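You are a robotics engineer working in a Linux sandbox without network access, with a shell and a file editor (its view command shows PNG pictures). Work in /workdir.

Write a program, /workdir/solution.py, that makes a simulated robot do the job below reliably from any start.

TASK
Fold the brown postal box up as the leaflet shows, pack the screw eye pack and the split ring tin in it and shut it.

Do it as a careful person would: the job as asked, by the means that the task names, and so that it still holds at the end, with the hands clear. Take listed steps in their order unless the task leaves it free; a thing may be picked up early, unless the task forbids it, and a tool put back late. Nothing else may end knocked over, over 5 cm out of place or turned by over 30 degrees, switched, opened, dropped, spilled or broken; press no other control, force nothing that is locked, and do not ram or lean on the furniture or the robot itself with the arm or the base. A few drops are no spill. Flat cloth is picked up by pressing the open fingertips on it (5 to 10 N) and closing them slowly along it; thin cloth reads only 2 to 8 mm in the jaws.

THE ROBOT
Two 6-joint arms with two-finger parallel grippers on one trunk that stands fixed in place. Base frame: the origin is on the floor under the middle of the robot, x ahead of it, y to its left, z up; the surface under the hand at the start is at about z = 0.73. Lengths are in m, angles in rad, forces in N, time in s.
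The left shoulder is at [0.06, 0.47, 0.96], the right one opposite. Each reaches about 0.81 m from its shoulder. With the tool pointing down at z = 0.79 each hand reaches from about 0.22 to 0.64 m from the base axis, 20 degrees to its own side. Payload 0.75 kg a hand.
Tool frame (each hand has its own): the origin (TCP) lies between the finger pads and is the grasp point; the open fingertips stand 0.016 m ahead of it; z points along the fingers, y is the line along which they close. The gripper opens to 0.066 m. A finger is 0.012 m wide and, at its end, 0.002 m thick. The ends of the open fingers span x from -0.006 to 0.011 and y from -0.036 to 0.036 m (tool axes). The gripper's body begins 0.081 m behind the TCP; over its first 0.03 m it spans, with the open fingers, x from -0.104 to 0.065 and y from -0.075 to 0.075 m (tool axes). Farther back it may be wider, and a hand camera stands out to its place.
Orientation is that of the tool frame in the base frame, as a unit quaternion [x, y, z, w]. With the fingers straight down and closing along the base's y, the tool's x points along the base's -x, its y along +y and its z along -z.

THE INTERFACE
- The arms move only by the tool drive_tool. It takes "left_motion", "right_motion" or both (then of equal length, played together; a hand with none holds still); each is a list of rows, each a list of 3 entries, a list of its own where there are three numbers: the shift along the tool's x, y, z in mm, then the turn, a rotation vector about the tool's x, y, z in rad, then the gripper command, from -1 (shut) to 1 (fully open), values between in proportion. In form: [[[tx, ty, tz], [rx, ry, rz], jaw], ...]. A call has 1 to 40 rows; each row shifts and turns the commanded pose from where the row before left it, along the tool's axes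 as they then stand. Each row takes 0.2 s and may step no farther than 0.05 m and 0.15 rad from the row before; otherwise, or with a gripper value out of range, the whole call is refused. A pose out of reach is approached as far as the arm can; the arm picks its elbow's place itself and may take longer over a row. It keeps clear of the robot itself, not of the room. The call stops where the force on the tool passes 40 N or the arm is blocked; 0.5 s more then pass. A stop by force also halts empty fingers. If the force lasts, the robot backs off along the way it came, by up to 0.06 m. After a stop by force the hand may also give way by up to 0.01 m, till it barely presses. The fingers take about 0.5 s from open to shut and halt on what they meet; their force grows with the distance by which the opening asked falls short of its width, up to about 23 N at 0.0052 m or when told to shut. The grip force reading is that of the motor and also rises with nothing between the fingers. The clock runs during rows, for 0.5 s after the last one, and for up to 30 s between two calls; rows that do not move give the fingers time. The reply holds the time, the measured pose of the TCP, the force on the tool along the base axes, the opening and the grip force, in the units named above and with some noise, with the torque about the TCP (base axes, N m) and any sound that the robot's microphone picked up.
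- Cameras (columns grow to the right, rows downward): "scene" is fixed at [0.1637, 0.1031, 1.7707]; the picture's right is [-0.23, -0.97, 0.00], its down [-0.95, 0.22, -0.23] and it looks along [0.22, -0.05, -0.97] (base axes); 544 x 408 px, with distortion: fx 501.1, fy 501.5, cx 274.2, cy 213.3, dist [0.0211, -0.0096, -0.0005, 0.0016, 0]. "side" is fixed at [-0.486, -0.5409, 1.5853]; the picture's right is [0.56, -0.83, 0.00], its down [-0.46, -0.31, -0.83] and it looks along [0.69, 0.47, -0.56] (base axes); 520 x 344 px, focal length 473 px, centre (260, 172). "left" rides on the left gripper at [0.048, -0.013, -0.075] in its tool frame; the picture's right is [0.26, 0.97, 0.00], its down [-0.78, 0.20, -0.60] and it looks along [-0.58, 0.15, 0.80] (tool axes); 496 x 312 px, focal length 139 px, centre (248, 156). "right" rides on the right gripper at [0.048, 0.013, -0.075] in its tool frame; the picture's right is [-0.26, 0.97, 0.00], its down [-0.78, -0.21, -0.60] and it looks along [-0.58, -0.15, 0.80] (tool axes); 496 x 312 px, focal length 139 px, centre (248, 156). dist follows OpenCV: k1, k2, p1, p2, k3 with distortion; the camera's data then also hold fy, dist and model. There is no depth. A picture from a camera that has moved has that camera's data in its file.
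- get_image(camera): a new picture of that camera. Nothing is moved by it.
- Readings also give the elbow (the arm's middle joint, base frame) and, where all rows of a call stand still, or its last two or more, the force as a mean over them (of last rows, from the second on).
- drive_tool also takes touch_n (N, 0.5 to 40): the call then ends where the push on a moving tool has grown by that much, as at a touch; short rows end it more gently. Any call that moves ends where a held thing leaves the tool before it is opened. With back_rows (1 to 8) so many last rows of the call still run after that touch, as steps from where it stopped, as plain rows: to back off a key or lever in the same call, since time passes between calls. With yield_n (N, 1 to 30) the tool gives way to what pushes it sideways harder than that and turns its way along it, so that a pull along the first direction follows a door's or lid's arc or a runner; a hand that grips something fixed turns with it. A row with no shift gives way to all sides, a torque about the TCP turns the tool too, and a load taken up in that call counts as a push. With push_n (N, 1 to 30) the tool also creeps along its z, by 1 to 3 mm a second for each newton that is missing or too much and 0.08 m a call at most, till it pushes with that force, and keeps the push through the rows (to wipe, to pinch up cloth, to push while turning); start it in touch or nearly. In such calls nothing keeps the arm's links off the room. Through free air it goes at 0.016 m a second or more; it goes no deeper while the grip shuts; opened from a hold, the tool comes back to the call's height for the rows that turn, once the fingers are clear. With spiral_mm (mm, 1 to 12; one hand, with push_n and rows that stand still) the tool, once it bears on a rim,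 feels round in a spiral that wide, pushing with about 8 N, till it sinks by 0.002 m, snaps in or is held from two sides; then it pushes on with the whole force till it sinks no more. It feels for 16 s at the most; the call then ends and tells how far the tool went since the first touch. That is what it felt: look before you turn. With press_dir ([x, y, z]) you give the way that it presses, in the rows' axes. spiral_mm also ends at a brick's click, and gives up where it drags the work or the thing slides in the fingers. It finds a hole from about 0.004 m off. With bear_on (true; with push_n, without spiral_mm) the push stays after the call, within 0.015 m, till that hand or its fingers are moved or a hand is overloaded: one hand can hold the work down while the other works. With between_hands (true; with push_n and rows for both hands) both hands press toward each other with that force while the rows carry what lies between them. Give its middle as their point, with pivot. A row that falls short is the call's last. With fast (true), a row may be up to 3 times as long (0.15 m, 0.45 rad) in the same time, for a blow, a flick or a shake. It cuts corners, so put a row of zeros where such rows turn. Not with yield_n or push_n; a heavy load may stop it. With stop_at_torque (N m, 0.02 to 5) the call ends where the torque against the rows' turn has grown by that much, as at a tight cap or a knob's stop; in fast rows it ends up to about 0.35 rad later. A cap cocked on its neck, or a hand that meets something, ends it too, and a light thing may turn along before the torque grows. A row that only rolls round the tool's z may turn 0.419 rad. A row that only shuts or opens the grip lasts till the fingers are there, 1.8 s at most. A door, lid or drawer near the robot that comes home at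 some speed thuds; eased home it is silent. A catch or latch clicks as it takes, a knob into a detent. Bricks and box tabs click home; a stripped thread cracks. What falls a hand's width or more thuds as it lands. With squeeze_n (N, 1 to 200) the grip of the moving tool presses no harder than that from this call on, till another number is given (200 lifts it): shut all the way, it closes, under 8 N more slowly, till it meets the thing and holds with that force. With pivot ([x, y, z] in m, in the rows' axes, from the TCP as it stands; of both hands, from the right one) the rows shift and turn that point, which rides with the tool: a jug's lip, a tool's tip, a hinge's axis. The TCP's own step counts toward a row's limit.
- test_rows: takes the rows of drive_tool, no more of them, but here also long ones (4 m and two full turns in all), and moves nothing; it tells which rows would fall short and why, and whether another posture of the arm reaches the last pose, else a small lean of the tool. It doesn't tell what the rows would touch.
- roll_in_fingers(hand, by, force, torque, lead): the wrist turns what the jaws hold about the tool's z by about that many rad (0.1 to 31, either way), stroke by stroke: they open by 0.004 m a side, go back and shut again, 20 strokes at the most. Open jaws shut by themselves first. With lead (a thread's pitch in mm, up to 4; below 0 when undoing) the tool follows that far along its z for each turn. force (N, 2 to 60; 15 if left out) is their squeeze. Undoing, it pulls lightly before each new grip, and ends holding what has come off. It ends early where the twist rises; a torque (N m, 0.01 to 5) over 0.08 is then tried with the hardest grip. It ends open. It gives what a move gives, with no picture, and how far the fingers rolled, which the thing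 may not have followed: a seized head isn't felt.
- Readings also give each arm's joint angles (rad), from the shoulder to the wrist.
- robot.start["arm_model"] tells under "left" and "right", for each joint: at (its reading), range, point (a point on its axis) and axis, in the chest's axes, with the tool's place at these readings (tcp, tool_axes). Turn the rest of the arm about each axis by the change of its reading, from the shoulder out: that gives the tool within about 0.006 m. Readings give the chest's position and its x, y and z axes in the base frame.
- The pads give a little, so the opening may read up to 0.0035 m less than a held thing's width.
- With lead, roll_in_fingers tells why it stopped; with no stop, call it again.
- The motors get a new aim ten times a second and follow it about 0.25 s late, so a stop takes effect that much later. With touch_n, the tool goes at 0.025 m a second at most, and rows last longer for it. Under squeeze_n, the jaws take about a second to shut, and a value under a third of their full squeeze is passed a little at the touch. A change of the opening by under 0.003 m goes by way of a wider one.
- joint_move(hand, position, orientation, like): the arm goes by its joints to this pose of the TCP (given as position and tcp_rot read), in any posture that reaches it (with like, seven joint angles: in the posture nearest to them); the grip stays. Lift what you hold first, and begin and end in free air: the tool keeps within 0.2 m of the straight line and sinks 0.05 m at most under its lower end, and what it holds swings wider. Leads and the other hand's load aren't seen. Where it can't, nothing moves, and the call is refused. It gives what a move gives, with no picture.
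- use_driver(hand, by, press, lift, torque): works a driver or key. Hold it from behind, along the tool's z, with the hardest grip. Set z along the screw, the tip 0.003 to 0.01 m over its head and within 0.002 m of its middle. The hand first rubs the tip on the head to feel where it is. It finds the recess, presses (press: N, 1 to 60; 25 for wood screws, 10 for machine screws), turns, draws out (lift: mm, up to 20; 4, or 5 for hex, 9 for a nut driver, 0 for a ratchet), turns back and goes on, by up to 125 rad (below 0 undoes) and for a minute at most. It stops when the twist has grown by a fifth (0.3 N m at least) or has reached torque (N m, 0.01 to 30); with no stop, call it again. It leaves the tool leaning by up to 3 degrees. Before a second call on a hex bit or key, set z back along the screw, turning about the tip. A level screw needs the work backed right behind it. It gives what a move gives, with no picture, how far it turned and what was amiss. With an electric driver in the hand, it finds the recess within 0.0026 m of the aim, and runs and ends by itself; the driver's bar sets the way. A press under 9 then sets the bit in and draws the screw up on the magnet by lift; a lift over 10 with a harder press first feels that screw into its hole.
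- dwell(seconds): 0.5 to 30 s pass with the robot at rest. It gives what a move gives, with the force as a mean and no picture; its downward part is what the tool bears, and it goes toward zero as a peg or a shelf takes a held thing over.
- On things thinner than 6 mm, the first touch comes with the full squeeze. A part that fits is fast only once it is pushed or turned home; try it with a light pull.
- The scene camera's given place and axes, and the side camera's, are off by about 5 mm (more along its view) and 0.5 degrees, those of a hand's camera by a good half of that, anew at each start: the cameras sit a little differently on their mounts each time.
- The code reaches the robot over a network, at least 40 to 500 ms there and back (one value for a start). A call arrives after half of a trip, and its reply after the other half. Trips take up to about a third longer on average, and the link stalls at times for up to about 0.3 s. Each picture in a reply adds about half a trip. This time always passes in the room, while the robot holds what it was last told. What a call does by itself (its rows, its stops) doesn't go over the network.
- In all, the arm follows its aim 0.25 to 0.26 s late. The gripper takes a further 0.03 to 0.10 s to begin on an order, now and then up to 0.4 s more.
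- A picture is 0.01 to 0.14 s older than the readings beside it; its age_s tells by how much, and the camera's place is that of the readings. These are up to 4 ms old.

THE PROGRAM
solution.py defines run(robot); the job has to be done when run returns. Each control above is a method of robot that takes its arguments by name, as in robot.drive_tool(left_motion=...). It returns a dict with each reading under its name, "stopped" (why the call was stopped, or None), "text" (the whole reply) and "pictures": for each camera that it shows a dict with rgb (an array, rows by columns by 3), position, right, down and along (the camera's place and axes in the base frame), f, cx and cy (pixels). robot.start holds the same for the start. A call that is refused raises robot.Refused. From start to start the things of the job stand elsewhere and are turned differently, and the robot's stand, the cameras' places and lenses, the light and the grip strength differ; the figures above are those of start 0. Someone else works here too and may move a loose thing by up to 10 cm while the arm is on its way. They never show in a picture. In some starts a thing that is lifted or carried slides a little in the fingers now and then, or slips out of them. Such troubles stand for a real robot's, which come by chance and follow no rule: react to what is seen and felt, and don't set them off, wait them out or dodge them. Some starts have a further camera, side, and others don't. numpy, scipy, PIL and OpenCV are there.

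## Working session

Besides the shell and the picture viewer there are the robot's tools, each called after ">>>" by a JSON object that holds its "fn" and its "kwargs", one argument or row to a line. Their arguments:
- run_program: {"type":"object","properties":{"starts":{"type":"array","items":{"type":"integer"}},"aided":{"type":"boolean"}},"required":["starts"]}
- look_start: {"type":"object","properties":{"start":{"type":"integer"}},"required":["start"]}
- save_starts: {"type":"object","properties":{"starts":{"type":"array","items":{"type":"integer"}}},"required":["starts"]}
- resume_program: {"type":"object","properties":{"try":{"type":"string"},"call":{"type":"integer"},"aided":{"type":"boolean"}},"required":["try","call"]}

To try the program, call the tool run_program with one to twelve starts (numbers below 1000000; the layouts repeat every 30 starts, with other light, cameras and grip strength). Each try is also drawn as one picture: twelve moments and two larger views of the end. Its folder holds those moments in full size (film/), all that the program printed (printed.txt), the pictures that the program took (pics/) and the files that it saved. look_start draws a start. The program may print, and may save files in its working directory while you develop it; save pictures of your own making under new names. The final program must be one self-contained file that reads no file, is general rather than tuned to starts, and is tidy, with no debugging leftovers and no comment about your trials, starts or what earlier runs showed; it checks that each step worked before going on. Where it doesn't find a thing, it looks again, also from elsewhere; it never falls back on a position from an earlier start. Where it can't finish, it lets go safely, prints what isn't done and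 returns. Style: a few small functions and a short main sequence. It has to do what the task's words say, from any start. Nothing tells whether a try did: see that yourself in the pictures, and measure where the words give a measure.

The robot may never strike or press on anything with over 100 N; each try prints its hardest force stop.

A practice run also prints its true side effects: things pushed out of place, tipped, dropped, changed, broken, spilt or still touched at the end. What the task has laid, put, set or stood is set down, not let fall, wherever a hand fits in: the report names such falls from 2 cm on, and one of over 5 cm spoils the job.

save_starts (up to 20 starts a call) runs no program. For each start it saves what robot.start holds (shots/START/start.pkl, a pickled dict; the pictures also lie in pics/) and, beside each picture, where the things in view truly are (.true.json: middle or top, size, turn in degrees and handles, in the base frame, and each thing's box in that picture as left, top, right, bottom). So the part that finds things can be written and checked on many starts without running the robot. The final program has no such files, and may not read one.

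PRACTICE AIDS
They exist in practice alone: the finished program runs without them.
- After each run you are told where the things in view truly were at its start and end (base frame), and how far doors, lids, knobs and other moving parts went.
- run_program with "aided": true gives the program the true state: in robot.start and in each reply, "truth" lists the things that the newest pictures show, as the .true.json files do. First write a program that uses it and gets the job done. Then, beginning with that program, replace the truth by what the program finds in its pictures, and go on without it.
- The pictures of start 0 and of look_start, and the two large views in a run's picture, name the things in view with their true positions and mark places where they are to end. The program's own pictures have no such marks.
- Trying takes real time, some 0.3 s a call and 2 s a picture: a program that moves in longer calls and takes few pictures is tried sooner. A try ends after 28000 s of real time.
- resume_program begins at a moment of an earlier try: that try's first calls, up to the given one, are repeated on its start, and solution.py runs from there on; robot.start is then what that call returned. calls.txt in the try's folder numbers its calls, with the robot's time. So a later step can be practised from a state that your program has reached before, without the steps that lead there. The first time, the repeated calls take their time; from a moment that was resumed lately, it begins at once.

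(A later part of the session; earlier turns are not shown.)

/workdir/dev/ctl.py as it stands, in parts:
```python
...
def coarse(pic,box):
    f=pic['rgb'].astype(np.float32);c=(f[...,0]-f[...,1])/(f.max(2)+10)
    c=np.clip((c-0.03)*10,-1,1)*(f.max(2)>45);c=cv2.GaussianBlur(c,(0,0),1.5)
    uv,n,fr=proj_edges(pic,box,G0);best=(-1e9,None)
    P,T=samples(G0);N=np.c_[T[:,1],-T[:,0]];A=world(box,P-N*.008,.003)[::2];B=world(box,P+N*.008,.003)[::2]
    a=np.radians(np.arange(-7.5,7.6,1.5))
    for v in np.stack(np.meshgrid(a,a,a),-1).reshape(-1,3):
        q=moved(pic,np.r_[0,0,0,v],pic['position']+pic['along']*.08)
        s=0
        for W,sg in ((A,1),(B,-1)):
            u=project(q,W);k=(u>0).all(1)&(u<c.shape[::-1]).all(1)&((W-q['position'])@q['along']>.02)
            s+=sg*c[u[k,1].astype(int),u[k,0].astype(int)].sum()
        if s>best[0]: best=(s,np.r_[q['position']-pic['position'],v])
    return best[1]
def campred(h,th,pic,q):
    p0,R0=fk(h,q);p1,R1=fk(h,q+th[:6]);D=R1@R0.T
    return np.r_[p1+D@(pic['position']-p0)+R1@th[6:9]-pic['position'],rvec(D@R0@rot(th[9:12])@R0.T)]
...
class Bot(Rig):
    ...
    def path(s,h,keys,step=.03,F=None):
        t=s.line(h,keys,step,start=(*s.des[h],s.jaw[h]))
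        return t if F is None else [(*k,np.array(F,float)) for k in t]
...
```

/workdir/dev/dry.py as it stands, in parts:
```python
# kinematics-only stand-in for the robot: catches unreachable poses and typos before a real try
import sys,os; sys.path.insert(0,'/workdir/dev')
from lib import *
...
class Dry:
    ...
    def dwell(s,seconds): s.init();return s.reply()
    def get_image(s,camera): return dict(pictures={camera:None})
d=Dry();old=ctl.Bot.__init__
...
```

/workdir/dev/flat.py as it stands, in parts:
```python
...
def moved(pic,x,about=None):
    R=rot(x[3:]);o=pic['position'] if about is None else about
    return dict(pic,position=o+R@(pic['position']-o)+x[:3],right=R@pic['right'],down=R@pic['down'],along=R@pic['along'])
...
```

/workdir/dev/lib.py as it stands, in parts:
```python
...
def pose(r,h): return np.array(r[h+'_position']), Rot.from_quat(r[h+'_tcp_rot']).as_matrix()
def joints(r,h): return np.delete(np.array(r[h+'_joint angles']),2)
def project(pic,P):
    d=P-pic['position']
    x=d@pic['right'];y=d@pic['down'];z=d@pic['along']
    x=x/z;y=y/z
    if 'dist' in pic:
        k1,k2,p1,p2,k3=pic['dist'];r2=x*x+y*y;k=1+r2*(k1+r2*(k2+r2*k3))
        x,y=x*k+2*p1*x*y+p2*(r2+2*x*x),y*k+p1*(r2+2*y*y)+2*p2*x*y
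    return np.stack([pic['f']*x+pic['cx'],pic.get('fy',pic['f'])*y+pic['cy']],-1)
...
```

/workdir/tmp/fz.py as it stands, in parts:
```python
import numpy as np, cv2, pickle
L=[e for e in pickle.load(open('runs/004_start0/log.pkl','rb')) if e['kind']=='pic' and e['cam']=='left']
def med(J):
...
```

View /workdir/tmp/m.png

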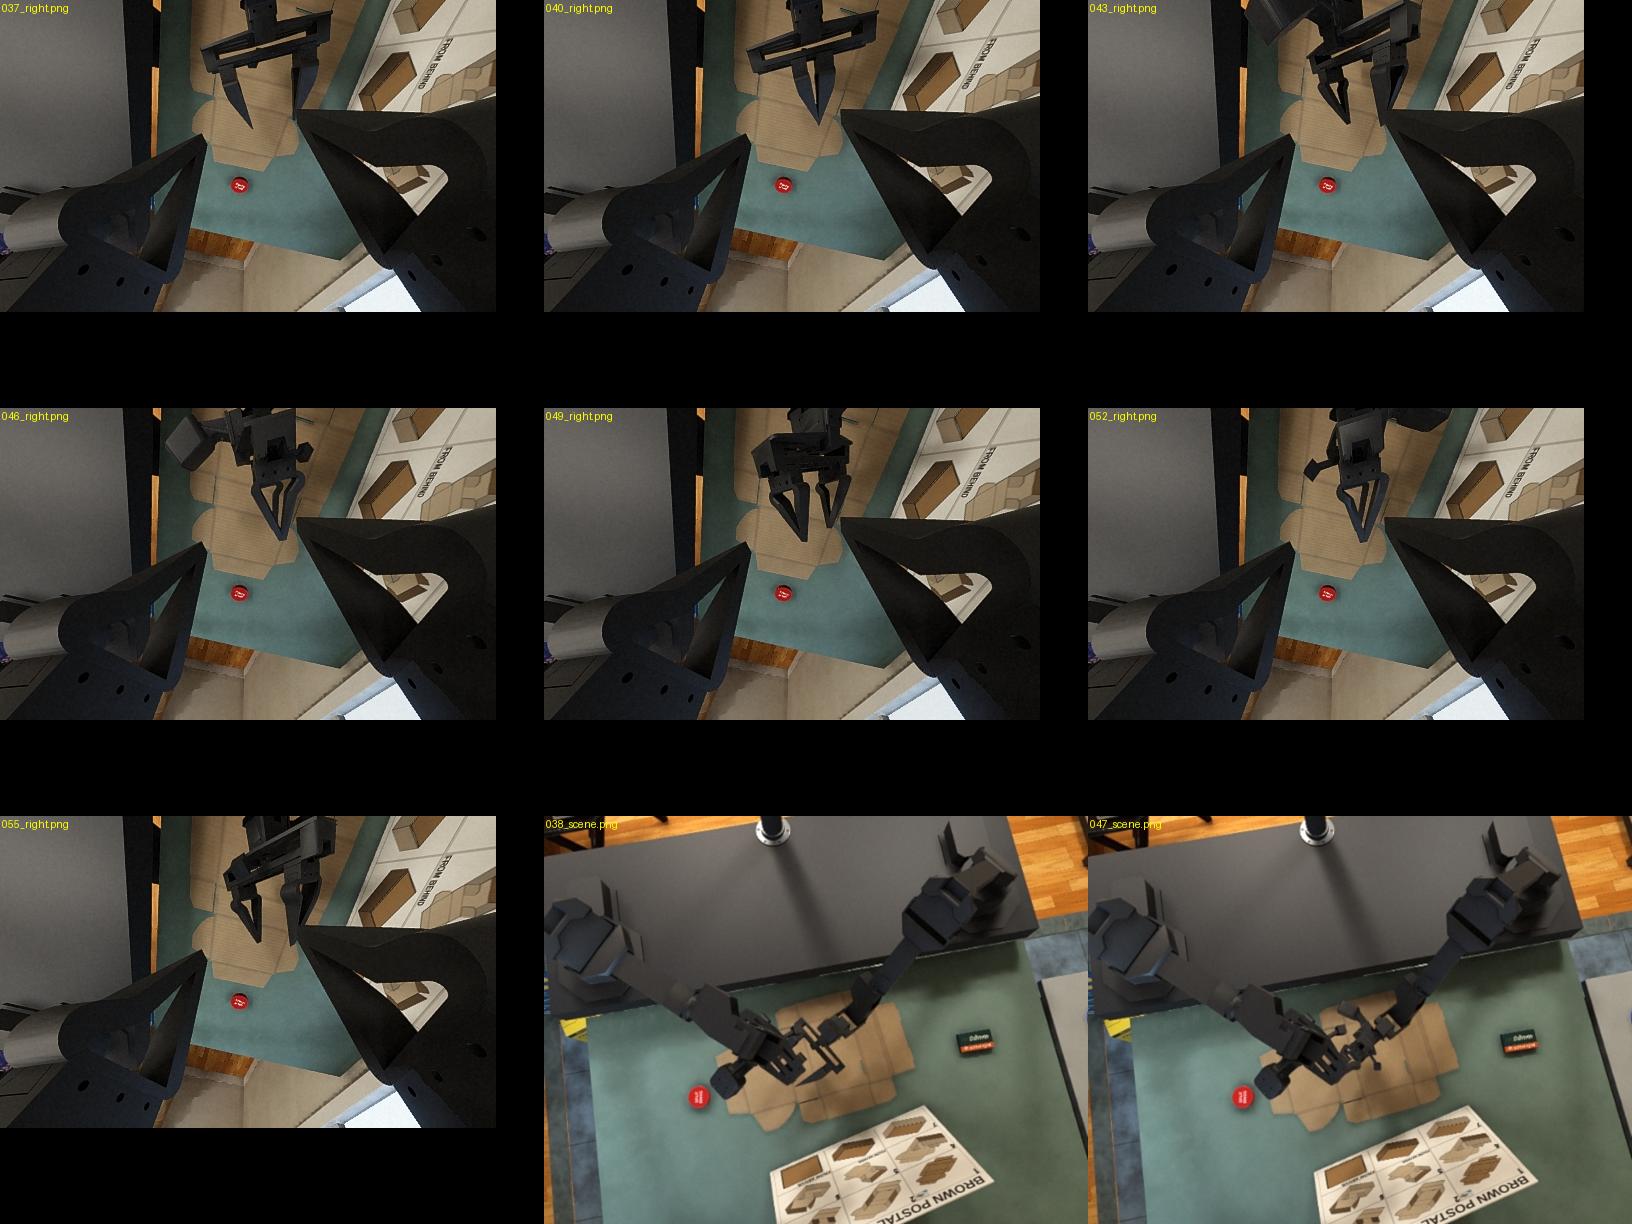

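```bash
cd /workdir; cat > tmp/gr.py <<'E'
import sys; sys.path.insert(0,'/workdir/dev')
from ctl import *
L=[e for e in pickle.load(open('runs/009_start21/log.pkl','rb')) if e['kind']=='pic' and e['cam']=='right']
out=[]
for i,ax,off in ((0,1,.003),(1,1,.003),(3,0,.04),(5,0,-.04)):
    e=L[i];pic=e['r']['pictures']['right'];pic=moved(pic,campred('right',e['th']['right'],pic,joints(e['last'],'right')))
    p,R=fk('left',joints(e['last'],'left')+e['th']['left'][:6])
    S=3;Z,U=np.meshgrid(np.arange(-170*S,30*S)/S,np.arange(-120*S,100*S)/S,indexing='ij')
    if ax==0: off=.04*np.sign((pic['position']-p)@R[:,1])
    P=p+Z[...,None]/1000*R[:,2]+U[...,None]/1000*R[:,ax]+off*R[:,1-ax]
    uv=project(pic,P).astype(np.float32)-.5
    im=cv2.remap(pic['rgb'],uv[...,0],uv[...,1],cv2.INTER_CUBIC);im=(255*(im/255)**.6).astype(np.uint8)[...,::-1].copy()
    for u in range(-120,100,20): im[::4,(u+120)*S]=(0,255,255);cv2.putText(im,str(u),((u+120)*S,12),0,.4,(0,255,255))
    for z in range(-160,30,20): im[(z+170)*S,::4]=(0,255,255);cv2.putText(im,str(z),(0,(z+170)*S),0,.4,(0,255,255))
    out.append(im)
cv2.imwrite('tmp/m.png',np.vstack([np.hstack(out[:2]),np.hstack(out[2:])]))
# triangulate own-camera points from open/shut views
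L=[e for e in pickle.load(open('runs/004_start0/log.pkl','rb')) if e['kind']=='pic' and e['cam']=='left']
e=L[0];pic=e['r']['pictures']['left'];p,R=pose(e['last'],'left')
o=R.T@(pic['position']-p);C=R.T@np.c_[pic['right'],pic['down'],pic['along']]
ray=lambda u:C@[(u[0]-248)/pic['f'],(u[1]-156)/pic['f'],1]
def tri(a,b,d):
    A=np.c_[ray(a),-ray(b)];t=np.linalg.lstsq(A,[0,d,0],rcond=None)[0];return ((o+ray(b)*t[1])*1000).round(1)
for n,a,b,d in [('tip',(294,138.5),(250.5,127.5),.033),('tipL',(202,115.5),(250.5,127.5),-.033),('notch',(351,185),(276,170),.033),('bulgebase',(411,246.5),(297.5,231),.033),('base',(329,281),(253,275),.033),('tips',(294,138.5),(202,115.5),.066),('tips-x',(288.7,148),(202.3,127.5),.066)]: print(n,tri(a,b,d))
E
python3 tmp/gr.py
```

```text
tip [ 7.6 -0.6 15.2]
tipL [ 7.7 -0.6 15. ]
notch [ 15.9   6.3 -35.1]
bulgebase [ 18.6   6.4 -58.5]
base [-17.9   6.3 -58.4]
tips [  7.7 -33.6  15.1]
tips-x [ -1.6 -33.2  16.5]
```

View /workdir/tmp/m.png

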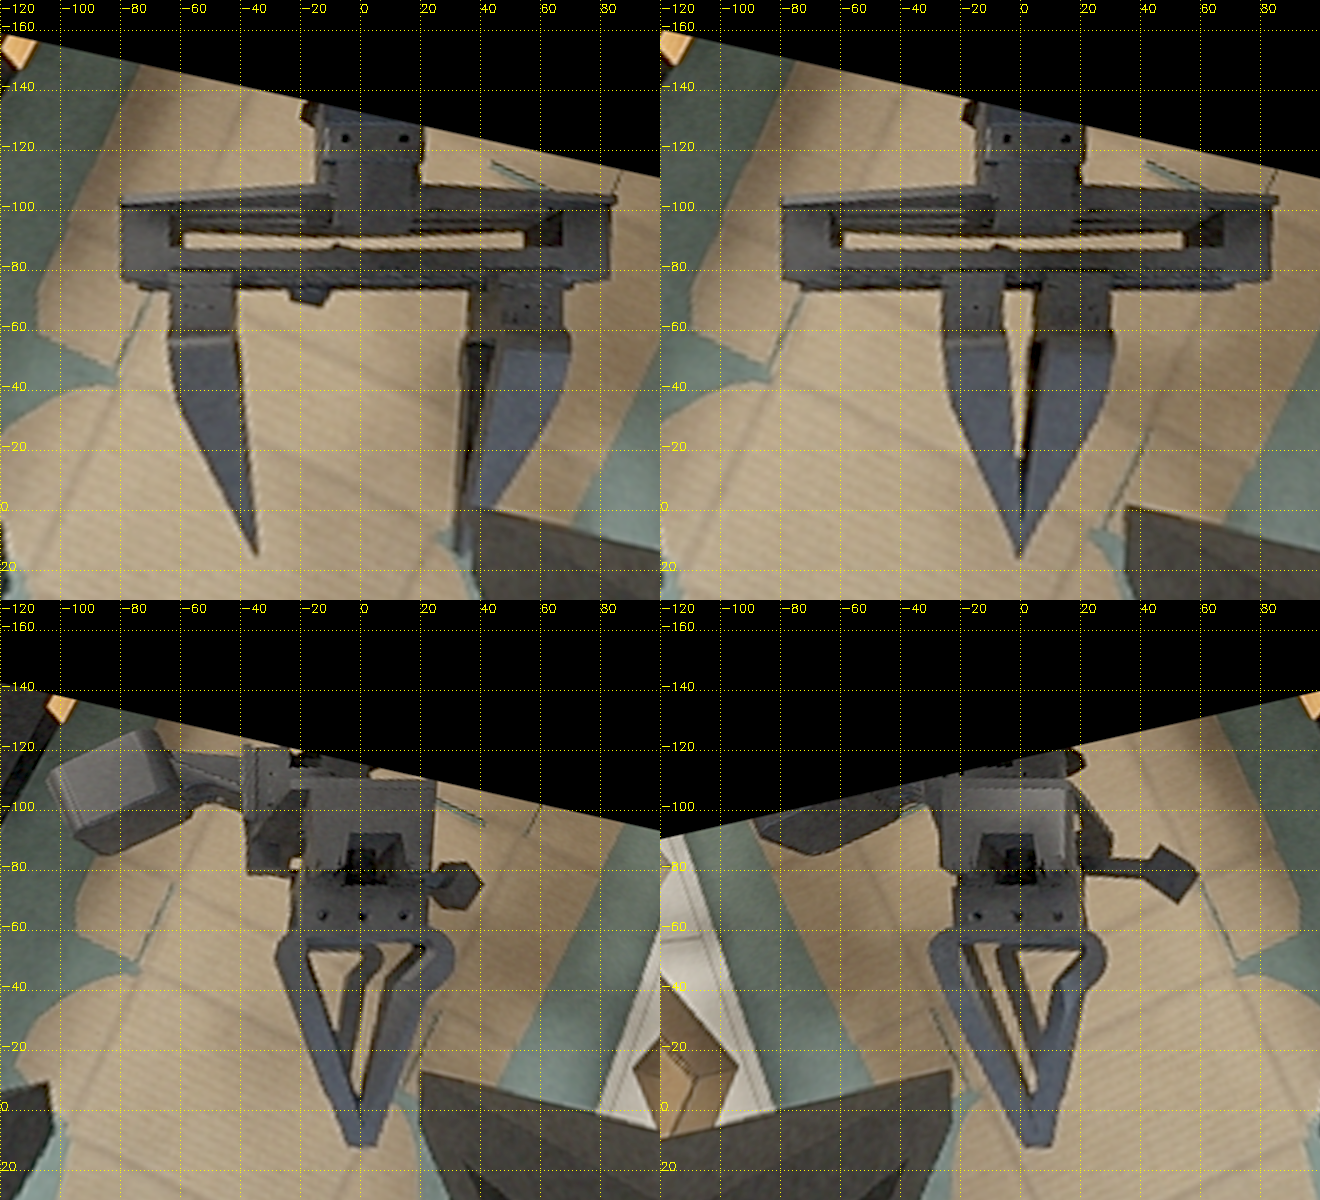

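```bash
cd /workdir; ls; ls dev tmp runs; cat solution.py
```

```text
dev
pics
runs
shots
solution.py
start0
tmp
dev:
__pycache__
ctl.py
dry.py
flat.py
lib.py

runs:
003_start0
004_start0
004_start17
005_start21
005_start26
006_start21
007_start21
008_start21
009_start21

tmp:
ba.pkl
ba.py
blank.png
cal.py
dl.py
fric.py
fric2.py
fz.py
gr.py
jo.py
lf.py
lf1.png
lf2.png
m.png
mont.py
obs.pkl
ov.py
ov0.png
ov1.png
ov2.png
rect.py
import sys; sys.path.insert(0,'/workdir/dev')
from ctl import *
def run(robot):
    g=Bot(robot,('006_start21','cal'))
    try: main(g)
    finally: g.save()
def main(g):
    z=unit([.5,-.85,0]);u=np.array([0,0,1.]);s=np.cross(u,z)
    p=np.array([.42,-0.06,.87])
    def cam(c,along,dn):
        Rc=np.c_[unit([-.26,.97,0]),unit([-.78,-.21,-.6]),unit([-.58,-.15,.8])]
        a=unit(along);d=unit(np.array(dn)-a*(a@dn));R=Rot.from_matrix(np.c_[np.cross(d,a),d,a]@Rc.T).as_matrix()
        return (np.array(c)-R@[.048,.013,-.075],R,1)
    dn=[.5,-.85,0]
    g.hop(right=[cam([.37,-.03,1.09],np.array([0,0,-1.])+.5*np.array([.3,-.95,0]),[.3,-.95,0])])
    for a,j in ((0,1),(0,-1),(.8,1),(1.57,1),(-.8,1),(-1.57,1),(-2.3,1)):
        y=np.cos(a)*s+np.sin(a)*u
        g.hop(left=[(p,frame(z,y),j)]*3);g.pic('right');g.pic('scene')
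```

```bash
cd /workdir; cat dev/lib.py; cat dev/ctl.py
```

```text
import numpy as np, pickle, time, cv2
from scipy.spatial.transform import Rotation as Rot
np.set_printoptions(precision=4,suppress=True,linewidth=200)
H=('left','right'); SG={'left':1,'right':-1}
def rot(v): return Rot.from_rotvec(v).as_matrix()
def rvec(R): return Rot.from_matrix(R).as_rotvec()
def Rx(a): return rot([a,0,0])
def Ry(a): return rot([0,a,0])
def Rz(a): return rot([0,0,a])
def unit(v): v=np.array(v,float); return v/np.linalg.norm(v)
def frame(z,y):
    z=unit(z);y=np.array(y,float);y=unit(y-z*(y@z))
    return np.c_[np.cross(y,z),y,z]
LT=0.1997
E0=np.array([[0,0,1.],[0,1,0],[-1,0,0]])
LIM=np.array([[-3.054,3.054],[-1.815,1.2217],[0.035,3.1],[-3.054,3.054],[-1.8326,2.199],[-3.054,3.054]])
def shoulder(h): return np.array([0.06,0.47*SG[h],0.96])
def fk(h,q,full=False):
    s=SG[h]
    R1=Rz(-s*q[0]);R2=R1@Ry(q[1]);el=shoulder(h)+R2@[0.06,0,0.3]
    R3=R2@Ry(q[2]-np.pi/2);w=el+R3@[0.3,0,0]
    R4=R3@Rx(-s*q[3]);R5=R4@Ry(q[4]);R6=R5@Rx(-s*q[5])
    R=R6@E0;p=w+R[:,2]*LT
    if full:
        ax=[-s*R1[:,2],R2[:,1],R3[:,1],-s*R4[:,0],R5[:,1],-s*R6[:,0]]
        pt=[shoulder(h),shoulder(h),el,w,w,w]
        J=np.array([np.r_[np.cross(a,p-o),a] for a,o in zip(ax,pt)]).T
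        return p,R,J,el,w
    return p,R
def ik(h,p,R,q0=None):
    s=SG[h];w=p-R[:,2]*LT-shoulder(h)
    a=np.arctan2(w[1],w[0]);r=np.hypot(w[0],w[1]);d=np.hypot(r,w[2]);L=np.hypot(.3,.06);b=np.arctan2(.06,.3)
    c=(d*d-L*L-.09)/(2*L*.3)
    if abs(c)>1: return None
    e=np.arccos(c)
    q2=np.arctan2(r,w[2])-np.arctan2(.3*np.sin(e),L+.3*np.cos(e))-b
    q3=e+b
    M=(Rz(a)@Ry(q2+q3-np.pi/2)).T@R@E0.T
    best=None
    for sg in (1,-1):
        q5=sg*np.arccos(np.clip(M[0,0],-1,1))
        q4=np.arctan2(sg*M[1,0],-sg*M[2,0]);q6=np.arctan2(sg*M[0,1],sg*M[0,2])
        q=np.array([-s*a,q2,q3,-s*q4,q5,-s*q6])
        if q0 is None: return q
        if best is None or np.abs(q-q0).sum()<np.abs(best-q0).sum(): best=q
    return best
def ok(q,m=0.03): return q is not None and (q>LIM[:,0]+m).all() and (q<LIM[:,1]-m).all()
def pose(r,h): return np.array(r[h+'_position']), Rot.from_quat(r[h+'_tcp_rot']).as_matrix()
def joints(r,h): return np.delete(np.array(r[h+'_joint angles']),2)
def project(pic,P):
    d=P-pic['position']
    x=d@pic['right'];y=d@pic['down'];z=d@pic['along']
    x=x/z;y=y/z
    if 'dist' in pic:
        k1,k2,p1,p2,k3=pic['dist'];r2=x*x+y*y;k=1+r2*(k1+r2*(k2+r2*k3))
        x,y=x*k+2*p1*x*y+p2*(r2+2*x*x),y*k+p1*(r2+2*y*y)+2*p2*x*y
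    return np.stack([pic['f']*x+pic['cx'],pic.get('fy',pic['f'])*y+pic['cy']],-1)
class Rig:
    def __init__(s,robot,state=None):
        s.robot=robot;s.r=robot.start;s.log=[];s.truth={};s.n=0
        if 'left_position' not in s.r: s.r=robot.dwell(seconds=0.5)
        s.cmd={h:pose(s.r,h) for h in H};s.jaw={h:1. for h in H}
        if state: s.cmd,s.jaw=state['cmd'],state['jaw']
        s.take(robot.start)
    def take(s,r):
        for t in r.get('truth',[]): s.truth[t['name'].replace('brown postal box ','').replace('brown postal ','')]=t
    def rec(s,kind,r,**k):
        s.log.append(dict(kind=kind,r=r,cmd=dict(s.cmd),jaw=dict(s.jaw),last=s.r,**k))
    def save(s): pickle.dump(s.log,open('log.pkl','wb'))
    def pic(s,c):
        r=s.robot.get_image(camera=c);s.take(r);s.rec('pic',r,cam=c);return r['pictures'][c]
    def play(s,tracks,**kw):
        n=max(len(t) for t in tracks.values())
        for i in range(0,n,40):
            a={};done={}
            for h,t in tracks.items():
                t=(t+[t[-1]]*n)[i:min(n,i+40)];p,R=s.cmd[h];rows=[]
                for p1,R1,j in t:
                    rows.append([(R.T@(p1-p)*1000).tolist(),rvec(R.T@R1).tolist(),float(j)]);p,R=p1,R1
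                a[h+'_motion']=rows;done[h]=t[-1]
            r=s.robot.drive_tool(**a,**kw);s.r=r
            for h,(p,R,j) in done.items(): s.cmd[h]=(p,R);s.jaw[h]=j
            s.rec('move',r,kw=kw,hands=list(tracks))
            bad=[l for l in r['text'].split('\n') if 'reach' in l or 'sound' in l or 'heard' in l or 'short' in l]
            if r['stopped'] or bad: print('  !',r['time'],r['stopped'],bad)
            if r['stopped']: return r
        return r
    def line(s,h,keys,step=0.03,ast=0.12,start=None):
        p,R,j=start or (*s.cmd[h],s.jaw[h]);out=[]
        for k in keys:
            p1=np.array(k[0],float);R1=k[1];j1=k[2] if len(k)>2 else j
            st=k[3] if len(k)>3 else step
            v=rvec(R.T@R1);n=int(max(1,np.ceil(np.linalg.norm(p1-p)/st),np.ceil(np.linalg.norm(v)/ast)))
            for i in range(1,n+1): out.append((p+(p1-p)*i/n,R@rot(v*i/n),j+(j1-j)*i/n))
            p,R,j=p1,R1,j1
        return out
    def go(s,step=0.03,kw={},**keys):
        return s.play({h:s.line(h,k,step) for h,k in keys.items()},**kw)
    def angles(s):
        return ' '.join(f"{''.join(w[0] for w in n.split()) if ' ' in n else n}={t['now']:.0f}" for n,t in sorted(s.truth.items()) if 'now' in t)
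from flat import *
import os, warnings; warnings.simplefilter('ignore')
TIP=np.array([0.0025,0,0.016])
COMP=np.array([6,6.5,3,25,18,35])*1e-3
def band(h,q):
    p,R,J,el,w=fk(h,q,True);u=np.r_[unit((w-shoulder(h))[:2]),0]
    G=(w-shoulder(h))@u+.5*(el-shoulder(h))@u+.08*R[:,2]@u
    return np.array([-5,21*G-4.4,-1,-1,0,-2])*1e-3,np.array([5,60*G,12.5,1,6,2])*1e-3
def coarse(pic,box):
    f=pic['rgb'].astype(np.float32);c=(f[...,0]-f[...,1])/(f.max(2)+10)
    c=np.clip((c-0.03)*10,-1,1)*(f.max(2)>45);c=cv2.GaussianBlur(c,(0,0),1.5)
    uv,n,fr=proj_edges(pic,box,G0);best=(-1e9,None)
    P,T=samples(G0);N=np.c_[T[:,1],-T[:,0]];A=world(box,P-N*.008,.003)[::2];B=world(box,P+N*.008,.003)[::2]
    a=np.radians(np.arange(-7.5,7.6,1.5))
    for v in np.stack(np.meshgrid(a,a,a),-1).reshape(-1,3):
        q=moved(pic,np.r_[0,0,0,v],pic['position']+pic['along']*.08)
        s=0
        for W,sg in ((A,1),(B,-1)):
            u=project(q,W);k=(u>0).all(1)&(u<c.shape[::-1]).all(1)&((W-q['position'])@q['along']>.02)
            s+=sg*c[u[k,1].astype(int),u[k,0].astype(int)].sum()
        if s>best[0]: best=(s,np.r_[q['position']-pic['position'],v])
    return best[1]
def campred(h,th,pic,q):
    p0,R0=fk(h,q);p1,R1=fk(h,q+th[:6]);D=R1@R0.T
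    return np.r_[p1+D@(pic['position']-p0)+R1@th[6:9]-pic['position'],rvec(D@R0@rot(th[9:12])@R0.T)]
SIG=np.array([.03,.02,.02,.06,.06,.06]+[.002,.002,.003]+[.005]*3)
def solve_arm(h,O):
    def res(th):
        return np.r_[np.concatenate([W@(campred(h,th,pic,q)-x) for pic,q,x,W in O]),th/SIG]
    s=least_squares(res,np.zeros(12),x_scale=SIG,loss='soft_l1');return s.x,s.cost
def flip(q): return np.r_[q[:3],q[3]-np.pi*np.sign(q[3]),-q[4],q[5]-np.pi*np.sign(q[5])]
class Bot(Rig):
    def __init__(s,robot,resume=None):
        s.robot=robot;s.log=[];s.truth={};s.th={h:np.zeros(12) for h in H};s.calls=0;s.r=robot.start
        s.des={};s.cmd={};s.jaw={h:1. for h in H};s.box=None
        if resume:
            st=pickle.load(open(f'/workdir/runs/{resume[0]}/states.pkl','rb'))[resume[1]]
            s.__dict__.update(st)
        s.states={};s.take(robot.start)
    def mark(s,name):
        import copy
        s.states[name]=copy.deepcopy({k:v for k,v in s.__dict__.items() if k not in('robot','log','states')})
        pickle.dump(s.states,open('states.pkl','wb'));print('MARK',name,'call',s.calls,'t',s.r['time'])
    def rec(s,kind,r,**k):
        s.calls+=1;s.log.append(dict(kind=kind,r=r,cmd=dict(s.cmd),des=dict(s.des),jaw=dict(s.jaw),last=s.r,th=dict(s.th),box=s.box,**k))
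    def jm(s,h,p,R):
        p=np.array(p,float)
        s.r=s.robot.joint_move(hand=h,position=p.tolist(),orientation=Rot.from_matrix(R).as_quat().tolist(),like=np.insert(ik(h,p,R),2,0).tolist());s.cmd[h]=(p,R);s.des[h]=s.true(h);s.rec('jm',s.r,hands=[h])
    def q(s,h):
        q=joints(s.r,h);q2=ik(h,*pose(s.r,h),q);return q if q2 is None or abs(q2-q).max()>.01 else q2
    def true(s,h): return fk(h,s.q(h)+s.th[h][:6])
    def comp(s,h,track):
        q=s.q(h);qc=ik(h,*s.cmd[h],q);out=[];d=q-qc
        for k in track:
            p,R,j=k[:3];qd=ik(h,p,R,q)
            if not ok(qd,0): raise RuntimeError(f'unreachable {h} {p} {R[:,2]} {qd}')
            qd=qd-s.th[h][:6];lo,hi=band(h,qd);v=qd-q
            d=np.where(v>8e-4,lo,np.where(v<-8e-4,hi,np.clip(d,lo,hi)));q=np.where(abs(v)>8e-4,qd,q)
            f=COMP*(fk(h,qd,True)[2][:3].T@k[3]) if len(k)>3 else 0
            out.append((*fk(h,qd-d+f),j))
        return out
    def run(s,tracks,**kw):
        T={h:s.comp(h,t) for h,t in tracks.items()}
        n=max(len(t) for t in T.values());T={h:t+[t[-1]]*(n-len(t)) for h,t in T.items()};O={h:[] for h in T};prev={h:(*s.cmd[h],s.jaw[h]) for h in T}
        for i in range(n):
            m=int(max(max(np.ceil(np.linalg.norm(T[h][i][0]-prev[h][0])/.048),np.ceil(np.linalg.norm(rvec(prev[h][1].T@T[h][i][1]))/.145),1) for h in T))
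            for h in T:
                (p0,R0,j0),(p1,R1,j1)=prev[h],T[h][i]
                O[h]+=[(p0+(p1-p0)*k/m,R0@rot(rvec(R0.T@R1)*k/m),j1) for k in range(1,m+1)];prev[h]=T[h][i]
        for h,t in tracks.items(): s.des[h]=t[-1][:2]
        return s.play(O,**kw)
    def path(s,h,keys,step=.03,F=None):
        t=s.line(h,keys,step,start=(*s.des[h],s.jaw[h]))
        return t if F is None else [(*k,np.array(F,float)) for k in t]
    def go(s,step=.03,F=None,kw={},**keys):
        return s.run({h:s.path(h,k,step,F) for h,k in keys.items()},**kw)
    def jpath(s,h,keys,step=.04):
        q=s.q(h)+s.th[h][:6];out=[];j=s.jaw[h]
        for k in keys:
            q1=ik(h,np.array(k[0],float),k[1],q);j=k[2] if len(k)>2 else j
            if not ok(q1,0):
                if q1 is None: raise RuntimeError(f'out of reach {h} {k[0]}')
                q1=flip(q1)
            if not ok(q1,0): raise RuntimeError(f'limits {h} {k[0]} {q1}')
            n=int(max(1,np.ceil(abs(q1-q).max()/.14),np.ceil(np.linalg.norm(fk(h,q1)[0]-fk(h,q)[0])/step)))
            out+=[(*fk(h,q+(q1-q)*i/n),j) for i in range(1,n+1)];q=q1
        return out
    def hop(s,**keys): return s.run({h:s.jpath(h,k) for h,k in keys.items()})
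    # box frame, mm
    def B(s): return Rz(s.box[2]),np.array([s.box[0],s.box[1],.73])
    def at(s,tip,z,y,jaw=-1,f=0,step=None):
        Rb,o=s.B();R=Rb@frame(z,y);off=TIP+[0,f*(0.0165*(jaw+1)+.001),0]
        k=(o+Rb@np.array(tip)/1000-R@off,R,jaw)
        return k if step is None else (*k,step/1000)
    def tip(s,h,f=0):
        Rb,o=s.B();p,R=s.true(h);return (Rb.T@(p+R@(TIP+[0,f*(s.r[h+'_grip_width']/2+.001),0])-o)*1000).round(1)
    def force(s,h): return (s.B()[0].T@s.r[h+'_force']).round(1)
    def tbox(s):
        b=s.truth['box'];return [*b['centre'][:2],np.radians(b['yaw'])]
    def look(s,tag='',cams=('scene',)):
        for c in cams: s.pic(c)
        b=s.tbox();print(tag,'|',s.angles(),'| box',((np.array(b[:2])-s.box[:2])*1000).round(),np.degrees(b[2]-s.box[2]).round(),s.truth['box']['tilt'])
    def calibrate(s):
        D=frame([0,0,-1],[0,1,0])
        for h in H: s.jm(h,[.36,SG[h]*.36,.95],D)
        s.pic('scene');s.box=np.array(s.tbox())
        for h in H:
            g=SG[h];O=[];c=np.array([s.box[0],s.box[1],0])
            mid=c+Rz(s.box[2])@[0,.05,0]
            for dx,dy,z,lean,yaw in [(0.0,.12,.90,(0,-.2),0.2),(.02,.1,.82,(.1,-.7),1.2),(-.02,.02,.82,(.5,-.6),-.2),(0,.2,.81,(-.3,-.1),-.9),(-.05,.2,.82,(.0,.1),1.3)]:
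                p=np.array([min(mid[0]+dx,.42),mid[1]+g*dy,z]);R=frame([lean[0],g*lean[1],-1],Rz(-g*yaw)@[0,1,0])
                while not ok(ik(h,p,R),.2): p[:2]+=.01*unit(shoulder(h)[:2]-p[:2])
                s.go(step=.04,**{h:[(p,R),(p,R)]});pic=s.pic(h);q=s.q(h)
                x0=coarse(pic,s.box) if not O else campred(h,s.th[h],pic,q)
                x,m,n,good,res,J=fitcam(pic,s.box,G0,x0,rads=(14,8,4,3,3),sp=.1,sr=.3)
                C=np.linalg.inv(J.T@J/.25**2)+np.diag([.0004**2]*3+[.002**2]*3)
                O.append((pic,q,x,np.linalg.inv(np.linalg.cholesky(C))));s.th[h],cost=solve_arm(h,O)
                print(h[0],good.sum(),np.median(abs(res)).round(2),round(cost,1),end='; ')
            print(np.degrees(s.th[h][:6]).round(1),(s.th[h][6:9]*1000).round(1))
            s.go(step=.04,**{h:[([.36,g*.33,.92],D)]})
```

```bash
cd /workdir; cat dev/flat.py; cat dev/dry.py; cat tmp/mont.py; cat tmp/dl.py
```

```text
from lib import *
from scipy.ndimage import map_coordinates
G0={'iy': -189.6, 'ix': 90.8, 'ty': -192.6, 't0': 35.0, 't1': 70.0, 'ix2': 93.7, 'fey': -123.2, 'ecx': 143.4, 'ecy': 103.2, 'ex': 153.5, 'sx': 155.4, 'bey': 123.2, 'wy0': 132.8, 'wx': 142.9, 'wy1': 187.8, 'wy2': 222.0, 'wy3': 241.9, 'fx0': 87.3, 'fx1': 75.4, 'fy': 299.4,'a1x': 106.1, 'a1y': 136.1, 'a2x': 119.5, 'a2y': 147.9, 'a3x': 132.0, 'a3y': 166.1}
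def edges(g):
    # half outline, card on the left of travel (x>0 half), as segments
    P=[[(0,g['iy']),(g['t0']-3,g['iy'])],[(g['t0']+3,g['ty']),(g['t1']-3,g['ty'])],[(g['t1']+3,g['iy']),(g['ix'],g['iy']),(g['ix2'],-132)],
       [(100,g['fey']),(g['ecx'],g['fey']),(g['ex'],-g['ecy']),(g['ex'],-65)],[(g['sx'],-61),(g['sx'],61)],
       [(g['ex'],65),(g['ex'],g['ecy']),(g['ecx'],g['bey']),(100,g['bey'])],
       [(94,g['wy0']),(g['a1x'],g['a1y']),(g['a2x'],g['a2y']),(g['a3x'],g['a3y']),(g['wx'],g['wy1']),(g['wx'],g['wy2']),(93,g['wy3'])],
       [(g['fx0'],249),(g['fx1'],g['fy']),(0,g['fy'])]]
    S=[(a,b) for p in P for a,b in zip(p,p[1:])]
    S=S+[((-b[0],b[1]),(-a[0],a[1])) for a,b in S]
    return np.array(S,float)
S0=edges(G0);NS=np.maximum(1,(np.linalg.norm(S0[:,1]-S0[:,0],axis=1)/4).astype(int))
def samples(g):
    S=edges(g);P=[];T=[]
    for (a,b),n in zip(S,NS):
        t=(np.arange(n)+1)/(n+1);P.append(a+(b-a)*t[:,None]);T.append(np.tile(unit(b-a),(n,1)))
    return np.vstack(P)/1000,np.vstack(T)
def moved(pic,x,about=None):
    R=rot(x[3:]);o=pic['position'] if about is None else about
    return dict(pic,position=o+R@(pic['position']-o)+x[:3],right=R@pic['right'],down=R@pic['down'],along=R@pic['along'])
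def world(box,P,z): 
    R=Rz(box[2]);return np.c_[P,np.full(len(P),z)]@R.T+[box[0],box[1],0.73]
def proj_edges(pic,box,g):
    P,T=samples(g);N=np.c_[T[:,1],-T[:,0]]
    Nw=np.c_[N,0*N[:,0]]@Rz(box[2]).T
    W=world(box,P,0.003);facing=((pic['position']-W)*Nw).sum(1)>0
    W[facing,2]-=0.003
    uv=project(pic,W);t=project(pic,W+np.c_[T,0*T[:,0]]@Rz(box[2]).T*1e-4)-uv
    n=np.c_[t[:,1],-t[:,0]];n/=np.linalg.norm(n,axis=1)[:,None]
    n*=np.sign(((project(pic,W+Nw*1e-4)-uv)*n).sum(1))[:,None]
    return uv,n,(W-pic['position'])@pic['along']>0.02
def search(pic,uv,n,front,rad):
    f=pic['rgb'].astype(np.float32);D=f[...,0]-f[...,1];V=f.max(2)
    t=np.arange(-rad-3,rad+3.01,0.5);Q=uv[:,None]+n[:,None]*t[None,:,None]-0.5
    Q=np.nan_to_num(Q);c=[Q[...,1],Q[...,0]]
    d=map_coordinates(D,c,order=1,cval=np.nan);v=map_coordinates(V,c,order=1,cval=np.nan)
    k=np.arange(6,len(t)-6);gr=np.nan_to_num(d[:,k-2]-d[:,k+2],nan=-99)
    b=k[gr.argmax(1)];i=np.arange(len(uv))
    a,o=d[i,b-6],d[i,b+6];va,vo=v[i,b-6],v[i,b+6]
    good=front&(a/va>0.08)&(a/va-o/vo>0.17)&(o/vo<0.03)&(vo>0.35*va)&(va>40)
    w=d[i[:,None],b[:,None]+np.arange(-6,7)];fr=np.clip((w-o[:,None])/(a-o+1e-6)[:,None],0,1)
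    off=t[b]-3+0.5*(fr.sum(1)-0.5)
    return uv+n*off[:,None],good&np.isfinite(off)
from scipy.optimize import least_squares
def fitcam(pic,box,g,x0=None,rads=(25,15,8,4,3),sp=0.015,sr=0.06):
    x=np.zeros(6) if x0 is None else x0
    for rad in rads:
        uv,n,fr=proj_edges(moved(pic,x),box,g);m,good=search(pic,uv,n,fr,rad)
        def res(x):
            u=proj_edges(moved(pic,x),box,g)[0]
            return np.r_[((u-m)*n).sum(1)[good],x[:3]/sp,x[3:]/sr]
        s=least_squares(res,x,loss='cauchy',f_scale=max(0.5,rad/6),x_scale=[.001]*3+[.005]*3);x=s.x
    return x,m,n,good,s.fun[:-6],s.jac
# kinematics-only stand-in for the robot: catches unreachable poses and typos before a real try
import sys,os; sys.path.insert(0,'/workdir/dev')
from lib import *
import ctl
class Dry:
    Refused=RuntimeError
    def __init__(s): s.start={};s.t=0;s.g=None
    def reply(s):
        r=dict(s.g.r);r.update(stopped=None,text='',time=round(s.t,1))
        for h in H:
            q=ik(h,*s.cmd[h],s.q[h])
            if q is not None:
                lo,hi=ctl.band(h,q);s.q[h]=q+np.clip(s.q[h]-q,lo,hi)
            p,R=fk(h,s.q[h]);r[h+'_position']=p;r[h+'_tcp_rot']=Rot.from_matrix(R).as_quat();r[h+'_joint angles']=np.insert(s.q[h],2,0);r[h+'_grip_width']=.033*(s.j[h]+1)
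        return r
    def init(s):
        if not hasattr(s,'cmd'): s.cmd=dict(s.g.cmd);s.q={h:joints(s.g.r,h) for h in H};s.j=dict(s.g.jaw)
    def drive_tool(s,**k):
        s.init()
        for h in H:
            for t,v,j in k.get(h+'_motion',[]):
                assert np.linalg.norm(t)<=50 and np.linalg.norm(v)<=.15 and abs(j)<=1,(t,v,j)
                p,R=s.cmd[h];s.cmd[h]=(p+R@t/1000,R@rot(v));s.j[h]=j;s.reply()
        s.t+=.7+.2*max(len(k.get(h+'_motion',[])) for h in H);return s.reply()
    def joint_move(s,hand,position,orientation,like=None):
        s.init();s.cmd[hand]=(np.array(position),Rot.from_quat(orientation).as_matrix());s.q[hand]=ik(hand,*s.cmd[hand]);return s.reply()
    def dwell(s,seconds): s.init();return s.reply()
    def get_image(s,camera): return dict(pictures={camera:None})
d=Dry();old=ctl.Bot.__init__
def init(s,robot,*a,**k): old(s,robot,*a,**k);d.g=s
ctl.Bot.__init__=init;ctl.Bot.look=lambda *a,**k:None
os.makedirs('/tmp/dry',exist_ok=True);os.chdir('/tmp/dry')
import runpy,io,contextlib
b=io.StringIO()
try:
    with contextlib.redirect_stdout(b): runpy.run_path('/workdir/solution.py')['run'](d)
    print('dry ok',round(d.t),'s')
    if len(sys.argv)>1: print(b.getvalue())
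except Exception:
    import traceback;print(b.getvalue()[-600:]);print(''.join(l for l in traceback.format_exc().splitlines(True) if 'solution.py' in l or 'Error' in l))
import sys, numpy as np
from PIL import Image, ImageDraw
def mont(files,out,cols=2,scale=1.5):
    ims=[Image.open(f).convert('RGB') for f in files]
    ims=[i.resize((int(i.width*scale),int(i.height*scale)),Image.LANCZOS) for i in ims]
    w=max(i.width for i in ims);h=max(i.height for i in ims)
    M=Image.new('RGB',(w*cols,h*((len(ims)+cols-1)//cols)))
    for k,i in enumerate(ims):
        ImageDraw.Draw(i).text((2,2),files[k].split('/')[-1],fill=(255,255,0))
        M.paste(i,((k%cols)*w,(k//cols)*h))
    M.save(out)
if __name__=='__main__':
    mont(sys.argv[4:],sys.argv[1],int(sys.argv[2]),float(sys.argv[3]))
import sys; sys.path.insert(0,'/workdir/dev')
from lib import *
L=pickle.load(open(f'runs/{sys.argv[1]}/log.pkl','rb'))
for e in L[int(sys.argv[2]):int(sys.argv[3])]:
    if e['kind']=='pic': continue
    for h in e['hands']:
        r=e['r'];q=joints(r,h);qc=ik(h,*e['cmd'][h],q);J=fk(h,q,True)[2]
        print(r['time'],h[0],q.round(2),((q-qc)*1000).round().astype(int),((pose(r,h)[0]-e['cmd'][h][0])*1000).round(1),r[h+'_force'],r[h+'_wrist_torque'],(J.T@np.r_[r[h+'_force'],r[h+'_wrist_torque']]).round(1))
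```

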